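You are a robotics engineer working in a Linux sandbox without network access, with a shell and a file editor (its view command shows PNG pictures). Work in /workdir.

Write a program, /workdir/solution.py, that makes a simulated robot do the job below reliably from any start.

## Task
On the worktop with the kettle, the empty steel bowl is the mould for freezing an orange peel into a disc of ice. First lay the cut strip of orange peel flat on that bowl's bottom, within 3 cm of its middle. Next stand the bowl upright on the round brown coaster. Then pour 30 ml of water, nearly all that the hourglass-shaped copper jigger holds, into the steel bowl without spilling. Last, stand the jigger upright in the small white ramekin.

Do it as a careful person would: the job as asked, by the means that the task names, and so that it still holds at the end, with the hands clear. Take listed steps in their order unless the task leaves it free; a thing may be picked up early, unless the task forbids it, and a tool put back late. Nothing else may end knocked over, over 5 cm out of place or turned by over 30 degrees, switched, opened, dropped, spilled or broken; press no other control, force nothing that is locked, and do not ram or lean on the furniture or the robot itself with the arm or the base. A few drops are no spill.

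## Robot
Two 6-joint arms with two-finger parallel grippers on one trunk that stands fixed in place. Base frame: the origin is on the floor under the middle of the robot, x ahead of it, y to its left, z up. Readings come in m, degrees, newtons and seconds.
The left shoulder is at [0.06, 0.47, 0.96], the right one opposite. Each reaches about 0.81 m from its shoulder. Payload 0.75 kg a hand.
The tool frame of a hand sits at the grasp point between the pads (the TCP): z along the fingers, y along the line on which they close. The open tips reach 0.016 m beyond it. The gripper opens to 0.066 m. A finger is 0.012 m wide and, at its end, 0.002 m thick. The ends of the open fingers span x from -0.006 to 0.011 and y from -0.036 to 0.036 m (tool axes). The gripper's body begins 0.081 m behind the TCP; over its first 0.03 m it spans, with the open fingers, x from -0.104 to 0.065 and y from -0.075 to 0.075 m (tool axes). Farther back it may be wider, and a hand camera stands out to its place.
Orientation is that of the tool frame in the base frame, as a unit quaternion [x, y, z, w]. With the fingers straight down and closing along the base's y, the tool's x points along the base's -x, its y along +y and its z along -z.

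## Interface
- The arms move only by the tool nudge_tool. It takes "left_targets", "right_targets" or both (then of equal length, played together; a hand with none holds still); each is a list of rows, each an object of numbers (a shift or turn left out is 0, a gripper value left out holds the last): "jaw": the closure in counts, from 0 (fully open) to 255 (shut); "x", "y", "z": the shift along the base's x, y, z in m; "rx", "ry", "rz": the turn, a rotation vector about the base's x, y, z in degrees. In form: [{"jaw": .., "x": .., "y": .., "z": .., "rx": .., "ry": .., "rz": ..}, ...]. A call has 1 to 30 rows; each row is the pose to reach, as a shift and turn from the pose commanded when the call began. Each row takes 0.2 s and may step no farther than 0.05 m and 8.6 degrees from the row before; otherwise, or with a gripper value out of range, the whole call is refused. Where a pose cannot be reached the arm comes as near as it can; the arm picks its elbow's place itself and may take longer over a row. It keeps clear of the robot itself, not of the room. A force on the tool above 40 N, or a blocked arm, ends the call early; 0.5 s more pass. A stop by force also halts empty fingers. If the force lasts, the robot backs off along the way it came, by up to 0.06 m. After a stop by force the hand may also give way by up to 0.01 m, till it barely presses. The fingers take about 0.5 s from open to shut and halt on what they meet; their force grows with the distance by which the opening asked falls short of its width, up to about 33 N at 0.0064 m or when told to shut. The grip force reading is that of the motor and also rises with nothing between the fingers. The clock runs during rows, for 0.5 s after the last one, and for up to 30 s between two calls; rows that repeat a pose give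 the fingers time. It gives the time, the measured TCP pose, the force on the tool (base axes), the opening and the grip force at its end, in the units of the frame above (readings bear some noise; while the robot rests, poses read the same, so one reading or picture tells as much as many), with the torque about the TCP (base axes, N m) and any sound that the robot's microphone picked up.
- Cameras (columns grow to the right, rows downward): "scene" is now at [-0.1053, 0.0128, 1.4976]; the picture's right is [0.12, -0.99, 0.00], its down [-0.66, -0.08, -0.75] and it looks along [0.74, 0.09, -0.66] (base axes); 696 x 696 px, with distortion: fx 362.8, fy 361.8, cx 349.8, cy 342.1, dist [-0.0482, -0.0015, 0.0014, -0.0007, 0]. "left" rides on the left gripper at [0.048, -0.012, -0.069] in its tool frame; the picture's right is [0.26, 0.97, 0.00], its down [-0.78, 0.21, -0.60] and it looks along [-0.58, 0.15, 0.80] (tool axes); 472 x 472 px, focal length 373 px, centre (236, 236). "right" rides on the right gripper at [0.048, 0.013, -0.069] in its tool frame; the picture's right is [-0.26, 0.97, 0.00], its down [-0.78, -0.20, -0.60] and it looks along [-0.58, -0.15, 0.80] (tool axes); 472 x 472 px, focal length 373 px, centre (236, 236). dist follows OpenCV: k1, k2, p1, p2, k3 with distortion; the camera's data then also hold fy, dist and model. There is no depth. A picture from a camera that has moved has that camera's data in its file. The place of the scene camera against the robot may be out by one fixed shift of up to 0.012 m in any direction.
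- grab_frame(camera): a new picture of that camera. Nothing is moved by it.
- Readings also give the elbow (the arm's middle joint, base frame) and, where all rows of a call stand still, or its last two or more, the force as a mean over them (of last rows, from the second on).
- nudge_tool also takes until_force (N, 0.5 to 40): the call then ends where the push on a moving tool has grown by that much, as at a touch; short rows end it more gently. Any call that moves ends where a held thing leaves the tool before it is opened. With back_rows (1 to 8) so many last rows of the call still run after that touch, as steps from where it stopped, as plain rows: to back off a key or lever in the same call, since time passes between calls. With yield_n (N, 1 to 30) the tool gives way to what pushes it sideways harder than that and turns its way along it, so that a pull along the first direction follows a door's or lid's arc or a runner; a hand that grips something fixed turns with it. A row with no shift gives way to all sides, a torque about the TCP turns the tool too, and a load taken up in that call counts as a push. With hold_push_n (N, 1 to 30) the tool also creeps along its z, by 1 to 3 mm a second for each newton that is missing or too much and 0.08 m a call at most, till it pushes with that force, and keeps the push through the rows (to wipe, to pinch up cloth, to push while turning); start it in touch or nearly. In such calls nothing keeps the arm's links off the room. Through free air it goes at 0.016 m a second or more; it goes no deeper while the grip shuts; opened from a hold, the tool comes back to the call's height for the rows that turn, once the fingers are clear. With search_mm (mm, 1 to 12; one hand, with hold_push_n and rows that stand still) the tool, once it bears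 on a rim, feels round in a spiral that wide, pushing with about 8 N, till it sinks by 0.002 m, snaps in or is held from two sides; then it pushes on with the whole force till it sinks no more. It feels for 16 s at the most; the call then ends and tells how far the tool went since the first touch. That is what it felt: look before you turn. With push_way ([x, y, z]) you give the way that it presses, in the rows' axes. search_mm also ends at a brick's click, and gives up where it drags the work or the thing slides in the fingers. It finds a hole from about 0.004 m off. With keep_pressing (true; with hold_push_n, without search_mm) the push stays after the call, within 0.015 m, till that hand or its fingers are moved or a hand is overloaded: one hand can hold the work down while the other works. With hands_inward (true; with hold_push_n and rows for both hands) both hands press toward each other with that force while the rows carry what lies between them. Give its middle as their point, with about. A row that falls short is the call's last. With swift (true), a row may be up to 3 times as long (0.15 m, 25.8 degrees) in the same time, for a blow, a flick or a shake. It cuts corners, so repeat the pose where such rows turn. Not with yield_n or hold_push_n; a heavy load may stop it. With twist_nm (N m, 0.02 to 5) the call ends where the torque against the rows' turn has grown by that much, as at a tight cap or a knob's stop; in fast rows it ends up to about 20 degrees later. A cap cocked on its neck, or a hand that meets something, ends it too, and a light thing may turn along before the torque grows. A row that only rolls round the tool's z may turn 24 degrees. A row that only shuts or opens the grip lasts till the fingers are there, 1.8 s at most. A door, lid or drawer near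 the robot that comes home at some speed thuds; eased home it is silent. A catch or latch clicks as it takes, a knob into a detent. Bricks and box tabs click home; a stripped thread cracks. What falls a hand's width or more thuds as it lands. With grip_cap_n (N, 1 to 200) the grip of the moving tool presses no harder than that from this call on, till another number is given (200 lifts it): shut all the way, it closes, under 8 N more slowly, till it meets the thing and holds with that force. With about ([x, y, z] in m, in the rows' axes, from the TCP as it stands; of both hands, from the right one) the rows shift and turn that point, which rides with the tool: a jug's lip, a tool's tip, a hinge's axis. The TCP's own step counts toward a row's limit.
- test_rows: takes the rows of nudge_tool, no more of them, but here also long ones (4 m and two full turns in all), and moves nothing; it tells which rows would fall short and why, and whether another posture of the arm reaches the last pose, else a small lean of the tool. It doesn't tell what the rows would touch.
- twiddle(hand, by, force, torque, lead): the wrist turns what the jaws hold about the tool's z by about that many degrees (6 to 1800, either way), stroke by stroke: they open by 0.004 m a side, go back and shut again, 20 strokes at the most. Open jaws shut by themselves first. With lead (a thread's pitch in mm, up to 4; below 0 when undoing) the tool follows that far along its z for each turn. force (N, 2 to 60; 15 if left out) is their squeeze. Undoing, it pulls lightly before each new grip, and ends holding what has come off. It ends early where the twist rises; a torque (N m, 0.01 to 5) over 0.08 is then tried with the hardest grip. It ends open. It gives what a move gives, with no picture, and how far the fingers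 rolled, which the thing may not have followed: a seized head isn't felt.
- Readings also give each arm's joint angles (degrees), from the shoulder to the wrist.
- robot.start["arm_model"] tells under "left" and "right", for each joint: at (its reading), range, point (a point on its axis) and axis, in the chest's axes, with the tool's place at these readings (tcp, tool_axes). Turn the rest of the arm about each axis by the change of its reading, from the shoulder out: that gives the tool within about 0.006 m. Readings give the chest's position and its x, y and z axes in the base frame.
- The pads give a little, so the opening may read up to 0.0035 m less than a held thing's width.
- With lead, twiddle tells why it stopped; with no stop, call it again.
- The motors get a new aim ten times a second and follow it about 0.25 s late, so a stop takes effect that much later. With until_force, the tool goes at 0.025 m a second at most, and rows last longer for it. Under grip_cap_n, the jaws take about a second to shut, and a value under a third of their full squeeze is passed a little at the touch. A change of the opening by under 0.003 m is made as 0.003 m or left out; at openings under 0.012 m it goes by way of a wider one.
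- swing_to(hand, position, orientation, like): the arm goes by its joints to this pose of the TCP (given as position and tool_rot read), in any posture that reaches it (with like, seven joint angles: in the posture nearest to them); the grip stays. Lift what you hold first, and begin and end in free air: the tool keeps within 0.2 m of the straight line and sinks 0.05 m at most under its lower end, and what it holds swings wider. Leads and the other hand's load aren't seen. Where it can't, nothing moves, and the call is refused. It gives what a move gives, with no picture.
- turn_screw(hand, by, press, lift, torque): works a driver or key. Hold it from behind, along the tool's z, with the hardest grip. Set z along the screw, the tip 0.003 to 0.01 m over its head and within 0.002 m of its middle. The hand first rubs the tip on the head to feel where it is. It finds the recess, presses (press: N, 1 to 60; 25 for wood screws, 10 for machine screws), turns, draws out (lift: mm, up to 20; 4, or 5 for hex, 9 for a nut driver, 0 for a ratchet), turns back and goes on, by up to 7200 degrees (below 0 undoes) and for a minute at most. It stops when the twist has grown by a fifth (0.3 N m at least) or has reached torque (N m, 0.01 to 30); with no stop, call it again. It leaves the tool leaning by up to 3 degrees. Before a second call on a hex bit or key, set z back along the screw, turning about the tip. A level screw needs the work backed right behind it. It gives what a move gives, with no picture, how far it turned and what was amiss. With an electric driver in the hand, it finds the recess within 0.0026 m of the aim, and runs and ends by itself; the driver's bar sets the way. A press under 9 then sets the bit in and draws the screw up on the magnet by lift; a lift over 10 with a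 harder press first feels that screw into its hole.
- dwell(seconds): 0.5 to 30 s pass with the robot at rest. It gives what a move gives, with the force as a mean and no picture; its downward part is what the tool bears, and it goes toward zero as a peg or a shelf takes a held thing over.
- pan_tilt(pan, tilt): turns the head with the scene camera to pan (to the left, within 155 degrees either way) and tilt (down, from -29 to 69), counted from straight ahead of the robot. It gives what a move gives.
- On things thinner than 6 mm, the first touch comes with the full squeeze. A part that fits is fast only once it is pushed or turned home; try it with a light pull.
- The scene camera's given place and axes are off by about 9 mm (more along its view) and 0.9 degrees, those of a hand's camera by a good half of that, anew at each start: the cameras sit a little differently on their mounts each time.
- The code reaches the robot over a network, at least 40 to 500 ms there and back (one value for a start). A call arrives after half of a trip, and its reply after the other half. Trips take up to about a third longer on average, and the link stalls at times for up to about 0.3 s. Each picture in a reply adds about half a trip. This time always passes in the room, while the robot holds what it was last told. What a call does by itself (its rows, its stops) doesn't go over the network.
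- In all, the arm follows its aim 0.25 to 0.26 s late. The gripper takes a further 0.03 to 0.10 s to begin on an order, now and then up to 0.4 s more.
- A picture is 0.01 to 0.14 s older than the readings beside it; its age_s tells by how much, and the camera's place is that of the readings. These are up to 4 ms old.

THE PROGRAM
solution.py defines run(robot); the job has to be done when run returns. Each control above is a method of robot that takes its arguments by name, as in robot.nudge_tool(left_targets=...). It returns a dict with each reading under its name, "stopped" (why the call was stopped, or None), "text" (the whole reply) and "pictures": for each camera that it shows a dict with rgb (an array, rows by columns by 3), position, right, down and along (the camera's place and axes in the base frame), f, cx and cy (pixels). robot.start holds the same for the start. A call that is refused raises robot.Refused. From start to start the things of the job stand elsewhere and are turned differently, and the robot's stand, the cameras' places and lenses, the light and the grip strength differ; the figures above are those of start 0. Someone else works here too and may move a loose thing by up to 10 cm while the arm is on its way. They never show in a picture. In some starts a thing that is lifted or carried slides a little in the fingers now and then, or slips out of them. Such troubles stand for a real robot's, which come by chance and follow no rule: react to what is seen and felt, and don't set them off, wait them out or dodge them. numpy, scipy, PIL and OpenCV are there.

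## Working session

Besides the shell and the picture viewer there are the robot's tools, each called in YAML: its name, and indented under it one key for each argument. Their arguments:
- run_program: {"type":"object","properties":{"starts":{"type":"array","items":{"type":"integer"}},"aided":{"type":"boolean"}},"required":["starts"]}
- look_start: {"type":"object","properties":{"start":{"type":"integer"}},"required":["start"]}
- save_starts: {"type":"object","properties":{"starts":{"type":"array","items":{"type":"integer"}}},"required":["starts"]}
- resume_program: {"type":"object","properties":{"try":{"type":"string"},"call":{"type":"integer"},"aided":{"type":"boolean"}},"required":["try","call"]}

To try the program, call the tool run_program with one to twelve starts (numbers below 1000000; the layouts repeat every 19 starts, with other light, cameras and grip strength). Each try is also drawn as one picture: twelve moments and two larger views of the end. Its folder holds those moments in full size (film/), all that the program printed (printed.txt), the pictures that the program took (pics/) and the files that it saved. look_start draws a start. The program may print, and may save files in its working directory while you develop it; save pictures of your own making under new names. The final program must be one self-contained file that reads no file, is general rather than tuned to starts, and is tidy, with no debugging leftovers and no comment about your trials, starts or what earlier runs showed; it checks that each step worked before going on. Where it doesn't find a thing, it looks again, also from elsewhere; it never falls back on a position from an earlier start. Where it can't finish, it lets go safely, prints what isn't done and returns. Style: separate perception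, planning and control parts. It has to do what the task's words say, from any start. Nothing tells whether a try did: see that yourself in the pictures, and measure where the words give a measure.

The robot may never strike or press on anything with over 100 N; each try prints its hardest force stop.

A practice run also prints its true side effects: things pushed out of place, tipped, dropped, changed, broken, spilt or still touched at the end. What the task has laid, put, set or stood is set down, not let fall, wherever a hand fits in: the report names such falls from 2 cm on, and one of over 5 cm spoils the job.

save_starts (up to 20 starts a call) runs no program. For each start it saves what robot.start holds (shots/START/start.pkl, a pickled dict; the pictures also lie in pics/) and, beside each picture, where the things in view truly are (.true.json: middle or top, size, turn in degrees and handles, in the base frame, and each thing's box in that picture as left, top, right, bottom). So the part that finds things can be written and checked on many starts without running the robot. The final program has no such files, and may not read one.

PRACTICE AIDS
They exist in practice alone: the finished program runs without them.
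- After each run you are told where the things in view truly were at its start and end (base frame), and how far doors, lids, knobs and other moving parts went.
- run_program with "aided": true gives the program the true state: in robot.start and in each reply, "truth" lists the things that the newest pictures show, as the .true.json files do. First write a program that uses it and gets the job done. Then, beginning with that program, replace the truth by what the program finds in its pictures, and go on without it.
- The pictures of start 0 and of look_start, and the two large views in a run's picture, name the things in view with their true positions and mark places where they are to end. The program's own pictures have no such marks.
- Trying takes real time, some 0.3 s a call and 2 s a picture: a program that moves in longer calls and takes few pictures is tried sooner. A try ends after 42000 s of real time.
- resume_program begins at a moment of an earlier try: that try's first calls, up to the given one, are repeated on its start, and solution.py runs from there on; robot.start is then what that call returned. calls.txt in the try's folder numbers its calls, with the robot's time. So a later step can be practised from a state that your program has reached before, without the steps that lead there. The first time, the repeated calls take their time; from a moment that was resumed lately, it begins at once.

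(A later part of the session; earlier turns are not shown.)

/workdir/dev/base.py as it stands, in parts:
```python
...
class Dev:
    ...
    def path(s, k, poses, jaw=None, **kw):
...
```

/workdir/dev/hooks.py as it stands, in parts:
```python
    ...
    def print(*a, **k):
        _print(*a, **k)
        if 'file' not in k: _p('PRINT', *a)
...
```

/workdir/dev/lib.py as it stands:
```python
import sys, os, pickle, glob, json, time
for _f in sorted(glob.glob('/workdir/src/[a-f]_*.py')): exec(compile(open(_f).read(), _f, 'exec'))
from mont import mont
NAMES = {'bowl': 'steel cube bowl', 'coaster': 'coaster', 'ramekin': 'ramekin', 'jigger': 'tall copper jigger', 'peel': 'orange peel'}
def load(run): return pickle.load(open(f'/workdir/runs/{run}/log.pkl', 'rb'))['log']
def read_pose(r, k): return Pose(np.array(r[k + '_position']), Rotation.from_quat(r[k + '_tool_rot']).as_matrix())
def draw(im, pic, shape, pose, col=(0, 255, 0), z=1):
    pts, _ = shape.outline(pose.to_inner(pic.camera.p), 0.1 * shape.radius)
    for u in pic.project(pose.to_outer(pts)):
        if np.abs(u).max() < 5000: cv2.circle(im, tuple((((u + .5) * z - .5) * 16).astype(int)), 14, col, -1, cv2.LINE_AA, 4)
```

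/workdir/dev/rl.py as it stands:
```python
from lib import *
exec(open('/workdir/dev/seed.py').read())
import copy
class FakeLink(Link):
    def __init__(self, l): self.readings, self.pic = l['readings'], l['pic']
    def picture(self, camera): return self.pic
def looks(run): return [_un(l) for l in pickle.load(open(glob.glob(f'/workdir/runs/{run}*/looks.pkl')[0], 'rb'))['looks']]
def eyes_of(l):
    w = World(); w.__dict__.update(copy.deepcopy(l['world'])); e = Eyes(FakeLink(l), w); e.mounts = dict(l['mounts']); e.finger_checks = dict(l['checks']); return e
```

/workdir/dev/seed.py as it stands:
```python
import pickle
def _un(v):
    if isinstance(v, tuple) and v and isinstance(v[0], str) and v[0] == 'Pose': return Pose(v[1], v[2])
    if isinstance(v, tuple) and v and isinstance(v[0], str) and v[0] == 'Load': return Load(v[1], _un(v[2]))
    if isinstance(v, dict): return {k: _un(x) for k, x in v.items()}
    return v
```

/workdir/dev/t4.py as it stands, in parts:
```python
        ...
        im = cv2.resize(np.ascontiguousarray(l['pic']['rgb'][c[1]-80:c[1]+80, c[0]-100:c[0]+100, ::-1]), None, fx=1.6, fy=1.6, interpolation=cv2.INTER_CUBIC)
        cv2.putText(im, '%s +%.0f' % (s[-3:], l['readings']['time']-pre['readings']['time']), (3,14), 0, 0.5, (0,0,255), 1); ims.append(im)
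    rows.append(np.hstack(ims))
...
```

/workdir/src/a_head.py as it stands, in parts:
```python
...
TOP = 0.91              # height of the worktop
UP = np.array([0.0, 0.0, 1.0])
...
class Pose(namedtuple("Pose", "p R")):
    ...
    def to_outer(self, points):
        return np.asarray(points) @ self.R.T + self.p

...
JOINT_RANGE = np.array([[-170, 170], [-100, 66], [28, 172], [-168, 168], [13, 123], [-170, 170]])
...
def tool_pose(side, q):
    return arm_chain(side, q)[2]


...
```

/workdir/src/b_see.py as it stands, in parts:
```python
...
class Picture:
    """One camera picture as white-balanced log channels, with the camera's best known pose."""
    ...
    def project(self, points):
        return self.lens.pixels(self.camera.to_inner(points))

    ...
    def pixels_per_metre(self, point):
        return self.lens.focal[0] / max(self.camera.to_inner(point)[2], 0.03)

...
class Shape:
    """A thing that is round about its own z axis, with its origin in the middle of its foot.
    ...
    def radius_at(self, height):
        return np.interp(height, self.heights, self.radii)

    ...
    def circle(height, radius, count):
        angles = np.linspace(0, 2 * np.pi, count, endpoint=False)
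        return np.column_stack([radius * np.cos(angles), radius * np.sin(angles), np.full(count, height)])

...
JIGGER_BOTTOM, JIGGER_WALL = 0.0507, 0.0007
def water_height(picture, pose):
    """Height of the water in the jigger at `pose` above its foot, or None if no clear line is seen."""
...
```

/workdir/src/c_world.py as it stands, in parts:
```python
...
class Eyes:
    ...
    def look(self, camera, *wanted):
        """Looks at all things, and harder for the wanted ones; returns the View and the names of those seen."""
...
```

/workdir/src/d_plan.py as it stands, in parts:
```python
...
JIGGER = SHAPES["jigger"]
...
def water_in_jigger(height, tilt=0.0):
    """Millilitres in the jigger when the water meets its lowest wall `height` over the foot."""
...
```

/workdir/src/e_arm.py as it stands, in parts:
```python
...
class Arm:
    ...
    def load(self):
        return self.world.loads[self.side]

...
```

```bash
cd /workdir; cat > dev/v2.py <<'E'
import sys, pickle, glob, cv2, numpy as np, os
ims = []
for f in sorted(glob.glob(f'/workdir/runs/{sys.argv[1]}_start*'), key=lambda f: (open(f + '/printed.txt').readline(), int(f.split('start')[1]))):
    if not os.path.exists(f + '/shots.pkl'): continue
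    t, im, px, d = pickle.load(open(f + '/shots.pkl', 'rb'))[-1]; v = open(f + '/printed.txt').readline()[8:-1]
    z = 460 / (0.2 * 373 / d); M = np.array([[z, 0, 230 - z * px[0]], [0, z, 190 - z * px[1]]])
    im = cv2.warpAffine(np.ascontiguousarray(im[..., ::-1]), M, (460, 430), flags=cv2.INTER_CUBIC)
    im = np.clip(im * (170 / np.percentile(im, 80)), 0, 255).astype(np.uint8)
    cv2.putText(im, '%s %s t%.1f' % (f.split('start')[1], v, t), (3, 14), 0, 0.5, (255, 0, 0), 1); ims.append(im)
while len(ims) % 4: ims.append(ims[0] * 0)
cv2.imwrite('/workdir/pics/v.png', np.vstack([np.hstack(ims[i:i + 4]) for i in range(0, len(ims), 4)]))
E
python3 dev/v2.py 035; grep -h LIPS runs/035_start{0,4,6,13,16}/dev.txt | cut -c1-220; for s in 0 6 9; do grep -B7 -A3 '!!!.*force' runs/035_start$s/dev.txt | cut -c1-170; echo; done
```

```text
[204 228s] LIPS (-7 -3 175) (-7 -3 172) (-7 -3 165) (-7 -3 149) (-7 -3 133) (-7 -3 117) (-7 -3 112) (-7 -3 104) (-7 -3 104) heading -37 peel (7 -13 3) 48.0
[143 159s] LIPS (-12 9 169) (-12 9 162) (-12 9 143) (-12 9 124) (-12 9 110) (-12 9 102) (-12 9 93) (-12 9 86) heading -35 peel (7 367 -6) 68.0
[138 164s] LIPS (-10 1 170) (-10 1 162) (-10 1 144) (-10 1 126) (-10 1 109) (-10 1 102) (-10 1 94) (-10 1 85) heading -24 peel (3 -5 3) -4.0
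[149 221s] LIPS (-13 6 161) (-13 6 142) (-13 6 124) (-13 6 108) (-13 6 100) (-13 6 92) (-13 6 84) heading -20 peel (1 0 3) -70.0
[134 205s] LIPS (-8 -16 169) (-8 -16 162) (-8 -16 143) (-8 -16 125) (-8 -16 109) (-8 -16 101) (-8 -16 94) (-8 -16 86) heading 40 peel (2 -5 3) 8.0
[57 66s] look scene ('peel',) p(1 -1) j(2 -5) r(-2 -2) | j:0.54/0.91/1.00 r:0.41/0.80/1.00 c:- b:-
[58 66s] look left ('peel',) p(1 -0) c(-1 -1) | d(1 -0 -1)(-0.1 -0.1 0.0) je(0.4 0.1 0.0 -0.5 1.1 2.1) | c:0.54/0.97/0.72
[59 68s]    glide left [0.43  0.081 0.972] err (1 -2 2) 0.5
[60 68s] look left ('peel',) p(0 0) c(-1 -1) | d(0 -0 -0)(-0.0 -0.0 0.0) je(0.4 0.1 0.0 -0.5 1.1 2.2) | c:0.56/0.98/0.78
[63 71s]    glide left [0.429 0.081 0.938] err (1 1 -2) 0.6
[71 77s]    lower True err (0 1 1)
[72 80s]    jaws (np.float64(0.03454379783940835), 7) 0.0349 2.4
[74 82s] !!! time: 82.1 | left_position: [0.4308, 0.0777, 0.9455] | left_tool_rot: [-0.171, 0.985, -0.005, 0.012] | left_ft_force: [1.9, -1.3, 0.7] | left_wrist_torque: [
[79 86s]    glide left [0.43  0.081 0.953] err (-1 1 -4) 0.5
[85 94s]    travel left [0.509 0.323 1.009] err (-1 -1 -3) q [-18.  23.  68.   1.  89. -66.]
[86 94s] look scene ('bowl',) b(2 1) c(-1 -1) j(2 -5) r(-2 -2) | held tilt 0.6 true None err (0 3 6) | j:0.54/0.92/1.00 r:0.42/0.81/1.00 c:0.67/0.98/1.00 b:0.49/0.92/0.82
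--
[203 223s] look scene ('bowl',) b(1 -3) | held tilt 16.4 true 15 err (9 -9 6) | b:0.21/0.92/0.31
[204 228s] tilt_through 0.014 took 5.4 tilt 68.3
[204 228s] LIPS (-7 -3 175) (-7 -3 172) (-7 -3 165) (-7 -3 149) (-7 -3 133) (-7 -3 117) (-7 -3 112) (-7 -3 104) (-7 -3 104) heading -37 peel (7 -13 3) 48.0
[205 228s] snap {'name': 'orange peel', 'centre': [0.525, 0.08, 0.924], 'corners': [[0.552, 0.093, 0.925], [0.539, 0.11, 0.928], [0.494, 0.071, 0.926], [0.522, 0.053, 0.9
[209 235s] tilt_through 0.026 took 5.1 tilt 1.2
[210 235s] snap {'name': 'orange peel', 'centre': [0.525, 0.08, 0.924], 'corners': [[0.552, 0.093, 0.925], [0.539, 0.11, 0.928], [0.494, 0.071, 0.926], [0.522, 0.053, 0.9
[210 235s] >> stand_jigger
[213 238s] !!! time: 238.5 | left_position: [0.2775, 0.5009, 1.165] | left_tool_rot: [-0.023, 0.999, 0.009, 0.031] | left_ft_force: [-0.3, 0.4, 0.2] | left_wrist_torque: 
[213 238s] PRINT Trouble: the right arm was stopped: stopped in row 3 (right hand): the force on the tool passed its limit at 40 N (the readings are from after the stop);
[213 238s] >> recover
[214 239s]    glide right [0.503 0.099 1.061] err (-0 1 -1) 0.2

[132 154s] look right ('bowl',) b(3 -1) | d(-2 1 2)(0.3 0.0 0.1) je(-1.0 -0.3 0.0 2.6 0.2 0.9) | held tilt 1.6 true 1 err (0 -1 1) | bW:0.39/0.95/0.21
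[134 158s] tilt_through 0.018 took 4.1 tilt 24.6
[136 159s] look right ('bowl',)  | d(0 -0 1)(0.2 0.1 -0.2) je(-1.1 -0.2 0.1 2.6 0.2 1.1) | held tilt 24.9 true 24 err (1 -1 -0) | bW:- c:-
[137 159s] look scene ('bowl',) b(4 -1) | held tilt 24.9 true 24 err (1 -1 -0) | b:0.18/0.52/0.30
[138 164s] tilt_through 0.014 took 5.3 tilt 72.5
[138 164s] LIPS (-10 1 170) (-10 1 162) (-10 1 144) (-10 1 126) (-10 1 109) (-10 1 102) (-10 1 94) (-10 1 85) heading -24 peel (3 -5 3) -4.0
[139 164s] snap {'name': 'orange peel', 'centre': [0.534, 0.063, 0.924], 'corners': [[0.566, 0.071, 0.928], [0.507, 0.08, 0.926], [0.511, 0.047, 0.927], [0.562, 0.05, 0.9
[141 168s] !!! time: 168.3 | left_position: [0.2801, 0.4971, 1.1601] | left_tool_rot: [-0.005, 1.0, 0.0, 0.01] | left_ft_force: [-4.1, -0.1, -6.0] | left_wrist_torque: [0
[141 168s] PRINT Trouble: the right arm was stopped: stopped in row 6 (right hand): the force on the tool passed its limit at 40 N (the readings are from after the stop);
[141 168s] >> recover
[142 169s]    glide right [0.469 0.099 1.038] err (0 0 -0) 0.1

[21 26s] look scene ('peel',) p(7 5) b(8 7) c(9 4) j(10 0) r(9 -1) | j:0.60/0.96/1.00 r:0.44/0.80/0.91 c:0.68/0.99/1.00 b:0.64/0.98/1.00
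[24 32s]    travel left [0.337 0.185 0.991] err (-1 1 -3) q [-46.   8.  93.   0.  79. -68.]
[26 34s]    glide left [0.337 0.185 0.972] err (1 -0 -0) 0.2
[27 34s] look left ('peel',)  | d(0 0 0)(0.0 0.0 0.0) je(0.0 -0.0 -0.3 -0.4 -0.3 -0.3) | b:0.04/0.14/0.40
[29 36s]    glide left [0.337 0.185 0.938] err (-1 0 -0) 0.1
[36 42s]    lower True err (-0 -0 1)
[37 45s]    jaws (np.float64(0.03499916199449617), 7) 0.0355 2.9
[39 47s] !!! time: 46.9 | left_position: [0.335, 0.1895, 0.9451] | left_tool_rot: [-0.185, 0.983, 0.009, 0.0] | left_ft_force: [7.8, -7.4, 4.3] | left_wrist_torque: [0.25
[41 48s]    glide left [0.337 0.186 0.951] err (-1 1 -3) 0.8
[45 55s]    travel left [0.572 0.308 1.007] err (-0 2 -2) q [-17.  41.  38.  -0. 101. -69.]
[46 55s] look scene ('bowl',) b(9 7) c(10 3) j(10 -0) r(9 -1) | held tilt 0.5 true None err (7 3 5) | j:0.60/0.96/1.00 r:0.43/0.79/0.91 c:0.67/0.99/1.00 b:0.59/0.96/0.81
--
[158 181s] look right ('bowl',) b(-2 7) | d(-0 -0 -1)(-0.3 0.1 -0.0) je(0.3 -0.0 -0.4 0.3 1.5 -1.3) | held tilt 0.5 true 4 err (-3 3 2) | b:0.17/0.70/0.23
[160 185s] tilt_through 0.018 took 3.6 tilt 24.1
[161 185s] look right ('bowl',) b(-2 7) | d(0 0 1)(0.2 0.0 -0.1) je(0.3 -0.1 -0.5 0.4 1.3 -1.2) | held tilt 24.0 true 22 err (-2 4 1) | b:0.36/1.00/0.13
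[162 185s] look scene ('bowl',) b(-2 8) r(-6 3) | held tilt 24.0 true 22 err (-2 4 1) | r:0.34/0.72/0.69 b:0.56/0.96/0.53
[164 193s] tilt_through 0.009 took 8.0 tilt 72.4
[164 193s] LIPS (18 -42 148) (18 -42 148) (18 -42 145) (18 -42 140) (18 -42 133) (18 -42 124) (18 -42 112) (18 -42 100) heading -35 peel (9 9 3) 44.0
[165 193s] snap {'name': 'orange peel', 'centre': [0.518, 0.104, 0.924], 'corners': [[0.546, 0.116, 0.925], [0.534, 0.133, 0.928], [0.486, 0.098, 0.926], [0.513, 0.077, 0
[168 198s] !!! time: 197.8 | left_position: [0.2844, 0.5016, 1.1598] | left_tool_rot: [-0.006, 1.0, 0.012, 0.02] | left_ft_force: [-3.2, -1.4, -4.9] | left_wrist_torque: 
[168 198s] PRINT Trouble: the right arm was stopped: stopped in row 5 (right hand): the force on the tool passed its limit at 40 N (the readings are from after the stop);
[168 198s] >> recover
[169 199s]    glide right [0.482 0.096 1.051] err (-0 0 1) 0.4
```

View /workdir/pics/v.png

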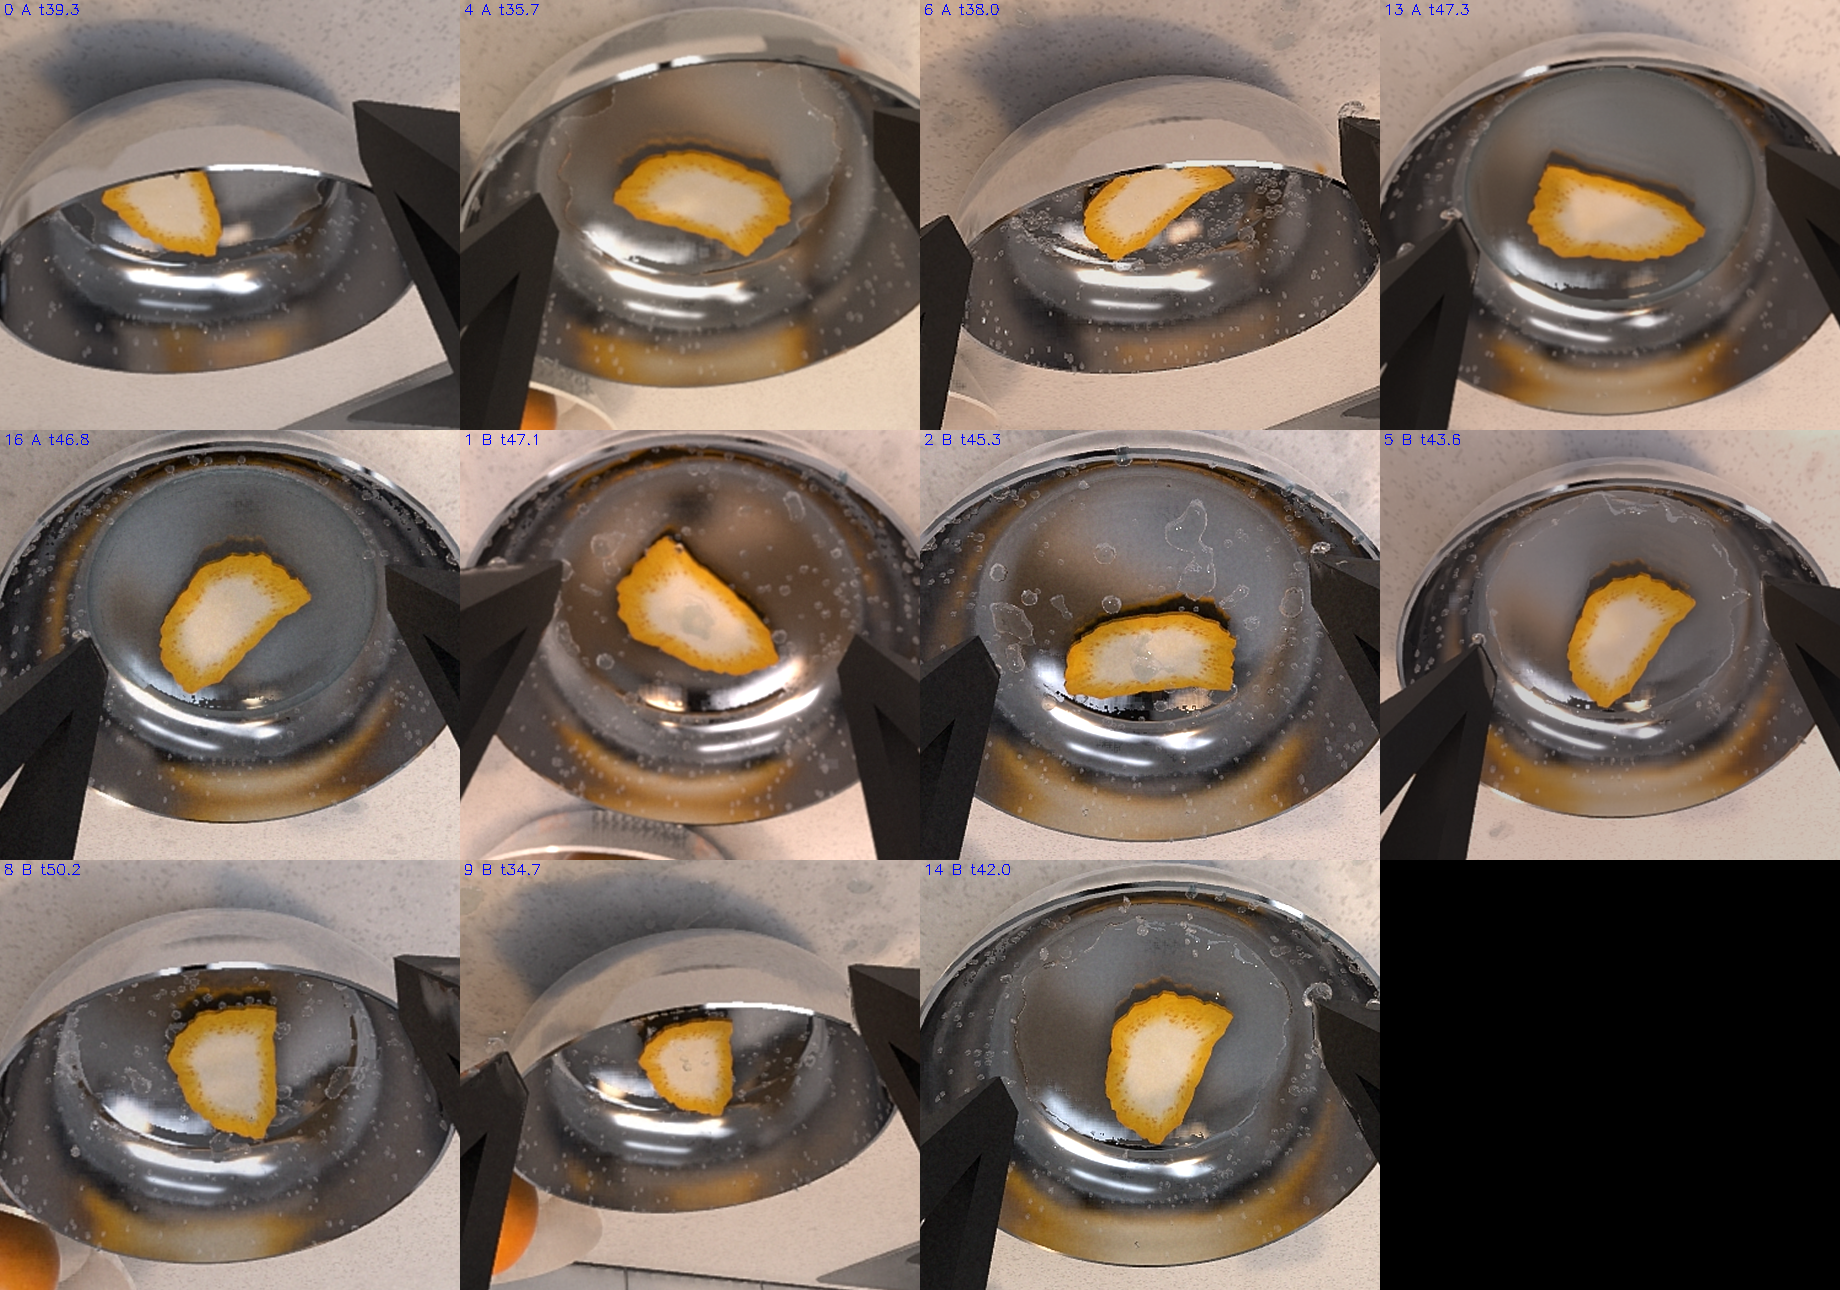

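```bash
cd /workdir; for s in 0 6 9; do echo == $s; grep -E "snap" runs/035_start$s/dev.txt | sed 's/.*steel cube bowl/bowl/' | cut -c1-140; done; python3 - <<'E'
import sys; sys.path.insert(0,'/workdir/dev')
from rl import *
np.set_printoptions(suppress=True, precision=1, linewidth=200)
for s, c in ((0, 213), (6, 141), (9, 168)):
    M = pickle.load(open(f'/workdir/runs/035_start{s}/looks.pkl','rb'))['moves']
    print(s)
    for m in M:
        if c - 12 <= m[0] <= c + 2: print('  ', m[0], m[1], 'aim', m[2], 'q', m[4], 'F', m[5], 'p', tool_pose(m[1], m[4]).p.round(3) * 1000)
E
sed -n '141p' runs/035_start6/calls.txt | cut -c1-1500; grep -n "RANGES\|def joint_room" -A3 src/a_head.py | head -30
```

```text
== 0
bowl', 'centre': [0.52, 0.093, 0.944], 'size': [0.164, 0.16, 0.055], 'yaw': 38.0, 'tilt': 0, 'foot_top_z': [0.916, 0.971]}
bowl', 'centre': [0.52, 0.093, 0.944], 'size': [0.164, 0.16, 0.055], 'yaw': 38.0, 'tilt': 0, 'foot_top_z': [0.916, 0.971]}
bowl', 'centre': [0.52, 0.093, 0.944], 'size': [0.164, 0.16, 0.055], 'yaw': 38.0, 'tilt': 0, 'foot_top_z': [0.916, 0.971]}
== 6
bowl', 'centre': [0.535, 0.067, 0.944], 'size': [0.164, 0.16, 0.055], 'yaw': -124.0, 'tilt': 0, 'foot_top_z': [0.916, 0.971]}
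bowl', 'centre': [0.535, 0.067, 0.944], 'size': [0.164, 0.16, 0.055], 'yaw': -124.0, 'tilt': 0, 'foot_top_z': [0.916, 0.971]}
bowl', 'centre': [0.535, 0.067, 0.944], 'size': [0.164, 0.16, 0.055], 'yaw': -124.0, 'tilt': 0, 'foot_top_z': [0.916, 0.971]}
== 9
bowl', 'centre': [0.509, 0.096, 0.944], 'size': [0.164, 0.16, 0.055], 'yaw': 128.0, 'tilt': 0, 'foot_top_z': [0.916, 0.971]}
bowl', 'centre': [0.509, 0.096, 0.944], 'size': [0.164, 0.16, 0.055], 'yaw': 127.0, 'tilt': 0, 'foot_top_z': [0.916, 0.971]}
bowl', 'centre': [0.509, 0.096, 0.944], 'size': [0.164, 0.16, 0.055], 'yaw': 127.0, 'tilt': 0, 'foot_top_z': [0.916, 0.971]}
0
   201 right aim [ 55.5  41.3  44.1 -10.3  34.5  33.8] q [ 55.3  44.7  43.7 -10.5  34.9  33.9] F [22.2, 31.8, 4.2] p [ 487.  110. 1032.]
   204 right aim [49.3 43.1 51.9 57.6 29.8 15.1] q [49.6 44.4 52.2 56.1 29.6 16.4] F [-16.2, -15.7, -2.7] p [ 462.  129. 1023.]
   207 right aim [51.7 41.5 43.4 26.8 34.6 29.3] q [51.7 44.3 44.  26.3 34.4 29.9] F [-3.6, -5.4, -9.2] p [ 467.  126. 1046.]
   208 right aim [55.4 43.4 35.6 -9.6 41.1 32.2] q [55.3 46.  34.  -9.3 42.3 32.4] F [16.3, 22.5, 7.9] p [ 488.  111. 1073.]
   209 right aim [ 56.6  42.2  46.8 -29.   33.4  35.5] q [ 56.5  45.4  46.5 -28.7  33.5  35.4] F [20.9, 30.7, 1.1] p [ 501.  100. 1016.]
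   211 right aim [ 56.6  44.7  35.  -22.2  42.8  27.5] q [ 56.5  45.1  36.7 -22.9  41.8  28.4] F [-16.6, -27.3, -10.1] p [ 498.   99. 1072.]
   212 right aim [ 56.3  46.1  33.6 -21.6  43.2  26.5] q [ 56.5  47.3  33.3 -21.8  43.6  26.7] F [-14.4, -21.0, -5.6] p [ 500.  103. 1066.]
   213 right aim [ 51.6  29.2  63.1 -39.6  35.   48.7] q [ 56.1  45.9  38.  -23.7  41.6  29.1] F [-17.3, -29.1, -8.6] p [ 504.   95. 1054.]
   214 right aim [ 56.1  45.9  38.  -23.7  41.6  29.1] q [ 56.2  46.1  37.6 -23.5  41.7  29. ] F [-18.6, -29.8, -9.0] p [ 503.   96. 1053.]
   215 right aim [ 51.9  31.8  62.7 -40.   35.1  49.2] q [ 52.3  34.1  62.1 -40.2  35.1  49.1] F [16.3, 22.8, 1.4] p [ 528.   14. 1037.]
6
   129 right aim [ 56.3  42.6  46.1 -30.1  36.   32.1] q [ 56.3  42.5  47.7 -30.6  35.5  32.7] F [-14.8, -24.5, -5.9] p [ 503.   87. 1039.]
   130 right aim [ 56.6  42.6  52.4 -36.3  30.6  38.9] q [ 56.5  42.6  53.3 -37.5  30.5  40.3] F [2.2, 3.7, 5.0] p [ 502.   87. 1012.]
   133 right aim [ 55.5  41.6  47.3 -19.7  36.   32.4] q [ 55.9  42.6  48.7 -20.9  35.5  33.8] F [-10.6, -14.2, -7.4] p [ 491.   92. 1021.]
   134 right aim [53.8 41.7 41.8 -4.  42.8 28.9] q [54.1 42.6 44.2 -4.8 41.4 29.9] F [-9.2, -11.7, -9.3] p [ 482.   93. 1034.]
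   135 right aim [54.2 41.7 40.8 -4.7 43.5 29.2] q [54.2 42.5 43.3 -5.  42.3 29.9] F [-8.5, -13.7, -9.4] p [ 481.   93. 1040.]
   138 right aim [46.  49.3 36.4 43.2 54.7 28.8] q [46.5 48.6 38.9 42.1 53.4 29.2] F [-23.6, -22.1, -4.8] p [ 456.  103. 1013.]
   141 right aim [50.1 46.3 30.1 19.6 55.  32.2] q [50.1 48.1 32.6 20.5 54.1 32.7] F [-20.3, -21.5, -7.8] p [ 465.  103. 1034.]
   142 right aim [50.1 48.1 32.6 20.5 54.1 32.7] q [50.1 48.2 32.4 20.6 54.3 32.7] F [-2.5, -1.2, -0.3] p [ 465.  103. 1034.]
9
   156 right aim [ 53.7  42.9  51.1 -21.5  31.5  25.4] q [ 53.5  44.   51.4 -21.8  31.5  25.9] F [7.9, 11.7, 3.9] p [513.  78. 994.]
   159 right aim [52.  40.6 48.2 -3.1 34.7 20.4] q [52.1 43.7 49.4 -3.1 34.3 20.2] F [-2.1, -1.7, -11.0] p [500.  86. 998.]
   160 right aim [50.7 41.6 46.1  8.7 37.  18.6] q [50.9 43.2 47.2  8.6 36.9 18.6] F [-13.4, -15.5, -10.1] p [ 493.   90. 1016.]
   163 right aim [47.2 42.6 44.  34.7 41.7 16.1] q [47.4 43.2 44.8 34.3 41.3 16.2] F [-8.7, -7.6, -2.4] p [ 481.   97. 1045.]
   164 right aim [43.6 45.9 49.4 63.9 43.5  8.9] q [43.9 46.3 49.5 63.1 43.2  9.5] F [3.8, 5.0, 4.6] p [ 477.  100. 1017.]
   167 right aim [46.9 43.9 34.7 34.2 49.1 21.9] q [46.7 46.1 35.4 34.1 48.9 22.2] F [-10.8, -11.6, -9.3] p [ 480.   99. 1065.]
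   168 right aim [51.9 41.5 40.9 -0.7 42.2 21. ] q [49.9 45.3 36.7 14.2 46.8 20.5] F [-20.4, -21.9, -10.5] p [ 489.   94. 1050.]
   169 right aim [49.9 45.3 36.7 14.2 46.8 20.5] q [49.8 45.3 36.5 14.5 46.9 20.6] F [-19.8, -20.9, -10.1] p [ 488.   94. 1051.]
141 168.3 s nudge_tool
159:def joint_room(q):
160-    """Least angle by which the joints stay inside their range."""
161-    return float(np.minimum(q - JOINT_RANGE[:, 0], JOINT_RANGE[:, 1] - q).min())
162-
```

```bash
cd /workdir; cat > dev/v3.py <<'E'
from rl import *
from rl import _un
import cv2
rows=[]
for s in sys.argv[1:]:
    f = glob.glob('/workdir/runs/'+s)[0]; L = [_un(l) for l in pickle.load(open(f + '/looks.pkl', 'rb'))['looks']]
    S = pickle.load(open(f + '/shots.pkl', 'rb'))
    held = [l for l in L if any(x and x.name == 'jigger' for x in l['world']['loads'].values())]
    pre = [l for l in held if 'bowl' in l['wanted'] and l['camera']=='scene'][-1]
    post = [l for l in L if l['call']>pre['call'] and l['camera']=='scene']
    ims=[np.ascontiguousarray(x[1][..., ::-1]) for x in S[:2]]
    for l in [post[0], post[-1]]:
        P = Picture(l['pic']); c = P.project(np.array([pre['truth']['steel cube bowl']['centre']]))[0].astype(int)
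        im = cv2.resize(np.ascontiguousarray(l['pic']['rgb'][c[1]-70:c[1]+70, c[0]-70:c[0]+70, ::-1]), (472, 472), interpolation=cv2.INTER_CUBIC)
        cv2.putText(im, '%s +%.0f' % (s[-3:], l['readings']['time']-pre['readings']['time']), (3,14), 0, 0.5, (0,0,255), 1); ims.append(im)
    rows.append(np.hstack(ims))
cv2.imwrite('/workdir/pics/v.png', np.vstack(rows))
E
cd dev; python3 v3.py 035_start6 035_start13 035_start9
```

```text
(no output)
```

View /workdir/pics/v.png

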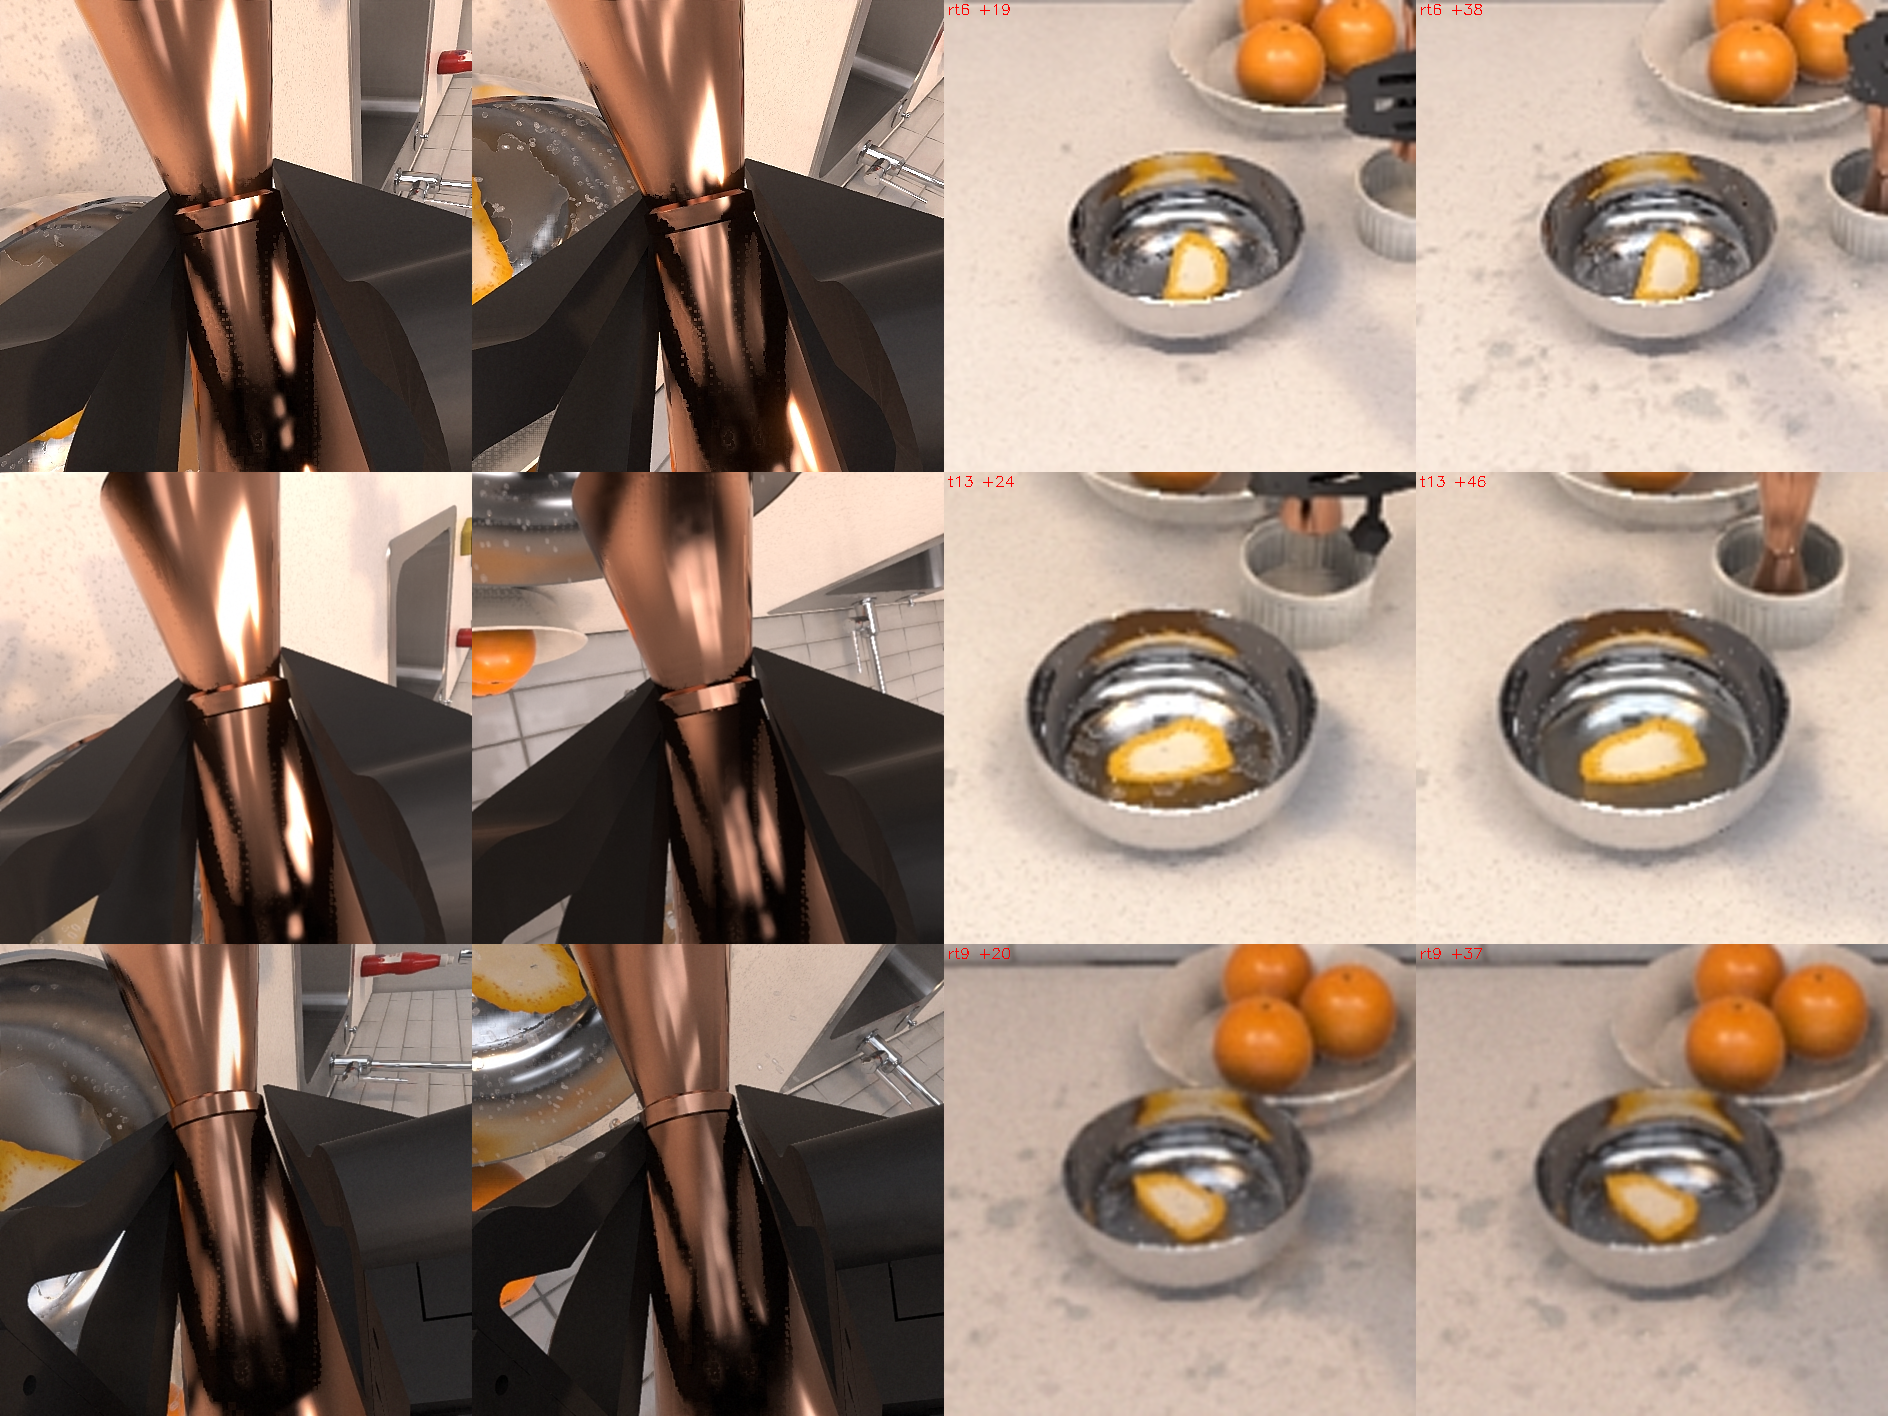

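```bash
cd /workdir; sed -n '/LIPS/,$p' runs/035_start13/dev.txt | cut -c1-175 | grep -v snap; awk '$1>=146' runs/035_start13/calls.txt | tr '\n' ';'; echo; python3 - <<'E'
import sys; sys.path.insert(0,'/workdir/dev')
from rl import *
np.set_printoptions(suppress=True, precision=1, linewidth=200)
Q=[];F=[]
for f in glob.glob('/workdir/runs/035*/looks.pkl')+glob.glob('/workdir/runs/029*/looks.pkl'):
    for m in pickle.load(open(f,'rb'))['moves']: Q.append(m[4]); F.append(np.linalg.norm(m[5]))
Q=np.array(Q);F=np.array(F)
for lo in range(15,100,5):
    k=(Q[:,2]>=lo)&(Q[:,2]<lo+5)
    if k.any(): print(lo,k.sum(),np.percentile(F[k],[50,90,100]))
print(JOINT_RANGE)
E
sed -n 100,193p src/a_head.py
```

```text
[149 221s] LIPS (-13 6 161) (-13 6 142) (-13 6 124) (-13 6 108) (-13 6 100) (-13 6 92) (-13 6 84) heading -20 peel (1 0 3) -70.0
[154 229s] tilt_through 0.026 took 6.2 tilt 1.2
[155 229s] >> stand_jigger
[160 238s]    travel right [ 0.581 -0.086  1.038] err (1 0 4) q [ 42.  28.  70. -34.  32.  41.]
[161 238s] look scene ('ramekin',) p(-2 -5) b(-1 -4) r(-1 -4) | held tilt 0.3 true 2 err (0 -4 -1) | b:0.58/0.92/1.00 r:0.31/0.76/0.57
[162 238s] look right ('ramekin',)  | d(1 0 1)(-0.1 -0.3 0.2) je(-0.1 -0.2 0.0 -0.9 0.5 -0.5) | held tilt 1.6 true 2 err (0 -4 3) | rW:0.05/0.26/0.46
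[163 242s]    glide right [ 0.582 -0.086  0.989] err (-0 1 0) 0.2
[171 250s]    lower True err (1 -0 0)
[171 250s] >> let_go
[171 250s]    put jigger [ 0.581 -0.087  0.918] was None
[172 253s]    jaws (0.046,) 0.0462 0.1
[174 255s]    glide right [ 0.582 -0.086  0.983] err (1 -1 -2) 0.5
[176 258s]    glide right [ 0.523 -0.109  1.021] err (-0 -1 2) 0.4
[177 258s] look right ('jigger',) j(1 -3) r(-1 -4) | d(-0 -0 -0)(0.1 0.1 -0.0) je(-0.1 -0.2 0.1 -0.7 0.5 -0.4) | j:0.38/0.76/0.78 r:0.12/0.35/0.46
[178 261s]    travel right [ 0.523 -0.11   1.113] err (-2 2 -3) q [ 45.  14.  80. -35.  37.  43.]
[179 261s] look scene ('jigger',) p(-2 -5) b(-1 -4) j(1 -4) r(-1 -4) | b:0.61/0.94/1.00 j:0.26/0.70/0.75 r:0.20/0.53/0.64
[179 261s] END of job
[180 263s]    jaws (0.066,) 0.066 0.1
[182 268s]    travel right [ 0.386 -0.033  1.019] err (-0 -2 -3) q [53. 39. 40. -0. 97.  2.]
[183 268s] look right () p(-1 -4) b(-1 -3) | d(-2 -1 1)(-0.3 0.3 0.3) je(0.1 -0.2 0.0 -0.7 1.1 -0.6) | b:0.47/0.87/0.69
[184 268s] PRINT Done.
146 214.7 s nudge_tool;147 215.1 s grab_frame;148 215.8 s grab_frame;149 220.6 s nudge_tool;150 220.9 s grab_frame;151 223.1 s dwell;152 225.2 s nudge_tool;153 227.2 s nudge_tool;154 229.3 s nudge_tool;155 229.7 s grab_frame;156 231.1 s nudge_tool;157 232.6 s nudge_tool;158 234.8 s nudge_tool;159 236.9 s nudge_tool;160 238.4 s nudge_tool;161 238.7 s grab_frame;162 239.4 s grab_frame;163 241.5 s nudge_tool;164 242.6 s nudge_tool;165 243.6 s nudge_tool;166 244.7 s nudge_tool;167 245.7 s nudge_tool;168 246.9 s nudge_tool;169 248.0 s nudge_tool;170 249.0 s nudge_tool;171 250.1 s nudge_tool;172 252.7 s nudge_tool;173 254.1 s nudge_tool;174 255.3 s nudge_tool;175 257.0 s nudge_tool;176 258.4 s nudge_tool;177 258.8 s grab_frame;178 260.9 s nudge_tool;179 261.2 s grab_frame;180 263.3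 s nudge_tool;181 265.5 s nudge_tool;182 267.9 s nudge_tool;183 268.2 s grab_frame;184 268.8 s grab_frame;
25 2 [31.7 33.2 33.5]
30 19 [31.5 34.6 36.8]
35 34 [31.1 34.4 36.5]
40 83 [29.1 34.7 39. ]
45 94 [25.9 34.3 37.2]
50 179 [21.8 31.9 36.6]
55 190 [15.3 28.  30.9]
60 208 [12.8 26.8 30.6]
65 225 [15.  25.  27.7]
70 177 [10.  22.7 26.6]
75 290 [ 9.2 21.1 25.4]
80 233 [10.7 20.5 24.7]
85 294 [ 9.7 19.2 22.4]
90 455 [ 9.5 17.4 22.6]
95 222 [ 9.5 17.6 19.9]
[[-170  170]
 [-100   66]
 [  28  172]
 [-168  168]
 [  13  123]
 [-170  170]]
    def towards(self, other, part):
        return Pose(self.p + (other.p - self.p) * part, turn(rotvec(other.R @ self.R.T) * part) @ self.R)

    def apart(self, other):
        """Distance and angle to another pose."""
        return np.linalg.norm(other.p - self.p), np.linalg.norm(rotvec(other.R @ self.R.T))


def standing(foot):
    return Pose(np.asarray(foot, float), np.eye(3))


# ======================================================================================================
# The robot's build
# ======================================================================================================

SHOULDERS = {"left": np.array([0.06, 0.47, 0.96]), "right": np.array([0.06, -0.47, 0.96])}
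UPPER_ARM, FOREARM, HAND, ELBOW_SET = 0.3059, 0.3, 0.1997, 11.27
JOINT_RANGE = np.array([[-170, 170], [-100, 66], [28, 172], [-168, 168], [13, 123], [-170, 170]])


def about_y(angle):
    c, s = np.cos(np.radians(angle)), np.sin(np.radians(angle))
    return np.array([[c, 0, s], [0, 1, 0], [-s, 0, c]])


def about_z(angle):
    c, s = np.cos(np.radians(angle)), np.sin(np.radians(angle))
    return np.array([[c, -s, 0], [s, c, 0], [0, 0, 1]])


def arm_chain(side, q):
    """Elbow, wrist and tool pose at the six joint angles q."""
    swing = about_z(q[0])
    forearm = swing @ about_y(q[1] + q[2])
    tool = forearm @ about_z(q[3]) @ about_y(q[4]) @ about_z(q[5])
    elbow = SHOULDERS[side] + UPPER_ARM * (swing @ about_y(q[1] + ELBOW_SET))[:, 2]
    wrist = elbow + FOREARM * forearm[:, 2]
    return elbow, wrist, Pose(wrist + HAND * tool[:, 2], tool)


def tool_pose(side, q):
    return arm_chain(side, q)[2]


def joints_for(side, pose):
    """Joint angles with the elbow up; they lie outside JOINT_RANGE if the pose is out of reach."""
    wrist = pose.p - HAND * pose.R[:, 2] - SHOULDERS[side]
    bend = np.arccos(np.clip((wrist @ wrist - UPPER_ARM ** 2 - FOREARM ** 2) / (2 * UPPER_ARM * FOREARM), -1, 1))
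    lean = (np.arctan2(np.hypot(*wrist[:2]), wrist[2])
            - np.arctan2(FOREARM * np.sin(bend), UPPER_ARM + FOREARM * np.cos(bend)))
    swing, lean, bend = heading(wrist), np.degrees(lean), np.degrees(bend)
    rest = (about_z(swing) @ about_y(lean + bend)).T @ pose.R
    roll = heading(rest[:, 2])
    rest = about_z(-roll) @ rest
    return np.array([swing, lean - ELBOW_SET, bend + ELBOW_SET, roll,
                     heading([rest[2, 2], rest[0, 2]]), heading([rest[1, 1], rest[1, 0]])])


def joint_room(q):
    """Least angle by which the joints stay inside their range."""
    return float(np.minimum(q - JOINT_RANGE[:, 0], JOINT_RANGE[:, 1] - q).min())


def box_points(*ranges):
    return np.array(list(itertools.product(*(np.linspace(a, b, int((b - a) / 0.025) + 2) for a, b in ranges))))


GRIPPER_PARTS = [box_points((-0.03, 0.03), (-0.075, 0.075), (-0.111, -0.081)),      # rail
                 box_points((0.03, 0.068), (-0.033, 0.033), (-0.111, -0.062)),      # camera
                 box_points((-0.104, -0.03), (-0.03, 0.03), (-0.125, -0.081)),      # bracket
                 box_points((-0.04, 0.04), (-0.04, 0.04), (-0.21, -0.111))]         # motor


def finger_corners(width, side):
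    """Corners of one finger in the tool frame: four at its tip, then four at its root."""
    inner = side * width / 2
    tip = [(x, inner + side * t, TIP) for x in (0.0075, -0.002) for t in (0, 0.002)]
    root = [(0.0205, inner, -0.05), (0.0205, inner + side * 0.0305, -0.05),
            (-0.0164, inner, -0.05), (-0.0164, inner + side * 0.0305, -0.05)]
    return np.array(tip + root)


def finger_points(width):
    fingers = [finger_corners(width, side) for side in (-1, 1)]
    return np.vstack([c[:4] + (c[4:] - c[:4]) * part for c in fingers for part in np.linspace(0, 1.25, 8)])


def link_points(start, end):
    """Points that wrap one link of an arm."""
    corners = 0.028 * np.array(list(itertools.product((-1, 1), repeat=3)))
    return (np.linspace(start, end, 7)[:, None] + corners).reshape(-1, 3)
```

```bash
cd /workdir; grep -h "water height\|WATER" runs/035_start*/dev.txt | cut -c1-60 | sed 's/\[[0-9 s]*\]//' | awk '{printf "%s ", $NF; if ($1=="WATER") print ""}'; cd dev; cat > t9.py <<'E'
from rl import *
from rl import _un
import cv2
ims=[]
for s in sys.argv[1:]:
    L = looks(s+'$'*0) if False else [_un(l) for l in pickle.load(open(f'/workdir/runs/{s}/looks.pkl','rb'))['looks']]
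    for l in L:
        if l['camera']!='scene' and l['wanted']==('jigger',):
            e = eyes_of(l); v, seen = e.look(l['camera'], 'jigger')
            if 'jigger' not in seen or v.picture.camera.p[2] < TOP+0.17: continue
            pose = v.sightings['jigger'].pose; P = v.picture; h = water_height(P, pose)
            c = P.project(pose.to_outer(np.array([[0,0,0.112]])))[0]; z = 460/(0.065*P.pixels_per_metre(pose.to_outer(UP*0.12)))
            M = np.array([[z,0,230-z*c[0]],[0,z,230-z*c[1]]]); im = cv2.warpAffine(np.ascontiguousarray(l['pic']['rgb'][...,::-1]), M, (460,460), flags=cv2.INTER_CUBIC)
            for hh, col in ((h,(255,0,0)),(0.121,(0,255,0))):
                if hh:
                    for u in P.project(pose.to_outer(Shape.circle(hh, JIGGER.radius_at(hh)-JIGGER_WALL, 24))): cv2.circle(im, tuple((M[:,:2]@u+M[:,2]).astype(int)), 2, col, -1)
            cv2.putText(im, '%s %s' % (s, h and '%.4f %.1f'%(h, water_in_jigger(h))), (3,14), 0, 0.5, (255,0,0), 1); ims.append(im)
while len(ims)%4: ims.append(ims[0]*0)
cv2.imwrite('/workdir/pics/v.png', np.vstack([np.hstack(ims[i:i+4]) for i in range(0,len(ims),4)]))
E
python3 t9.py 035_start0 035_start4 035_start9
```

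```text
0.11425000000000002 0.10675000000000001 None 44.10592098941996 
0.10475000000000001 0.10450000000000001 36.873170900274985 
0.10450000000000001 0.10400000000000001 36.41967257646624 
0.10600000000000001 0.10500000000000001 37.79385009702281 
0.10600000000000001 0.10500000000000001 37.79385009702281 
0.10375000000000001 0.10525000000000001 0.10550000000000001 37.67583383920082 
0.10300000000000001 0.10525000000000001 0.10475000000000001 36.98714688426204 
0.10800000000000001 0.10500000000000001 0.10625000000000001 0.10400000000000001 38.02786849458033 
0.10600000000000001 0.10500000000000001 37.79385009702281 
0.10400000000000001 0.10425000000000001 36.30609799990094 
0.11500000000000002 0.10625000000000001 0.10550000000000001 38.83983390588546 
```

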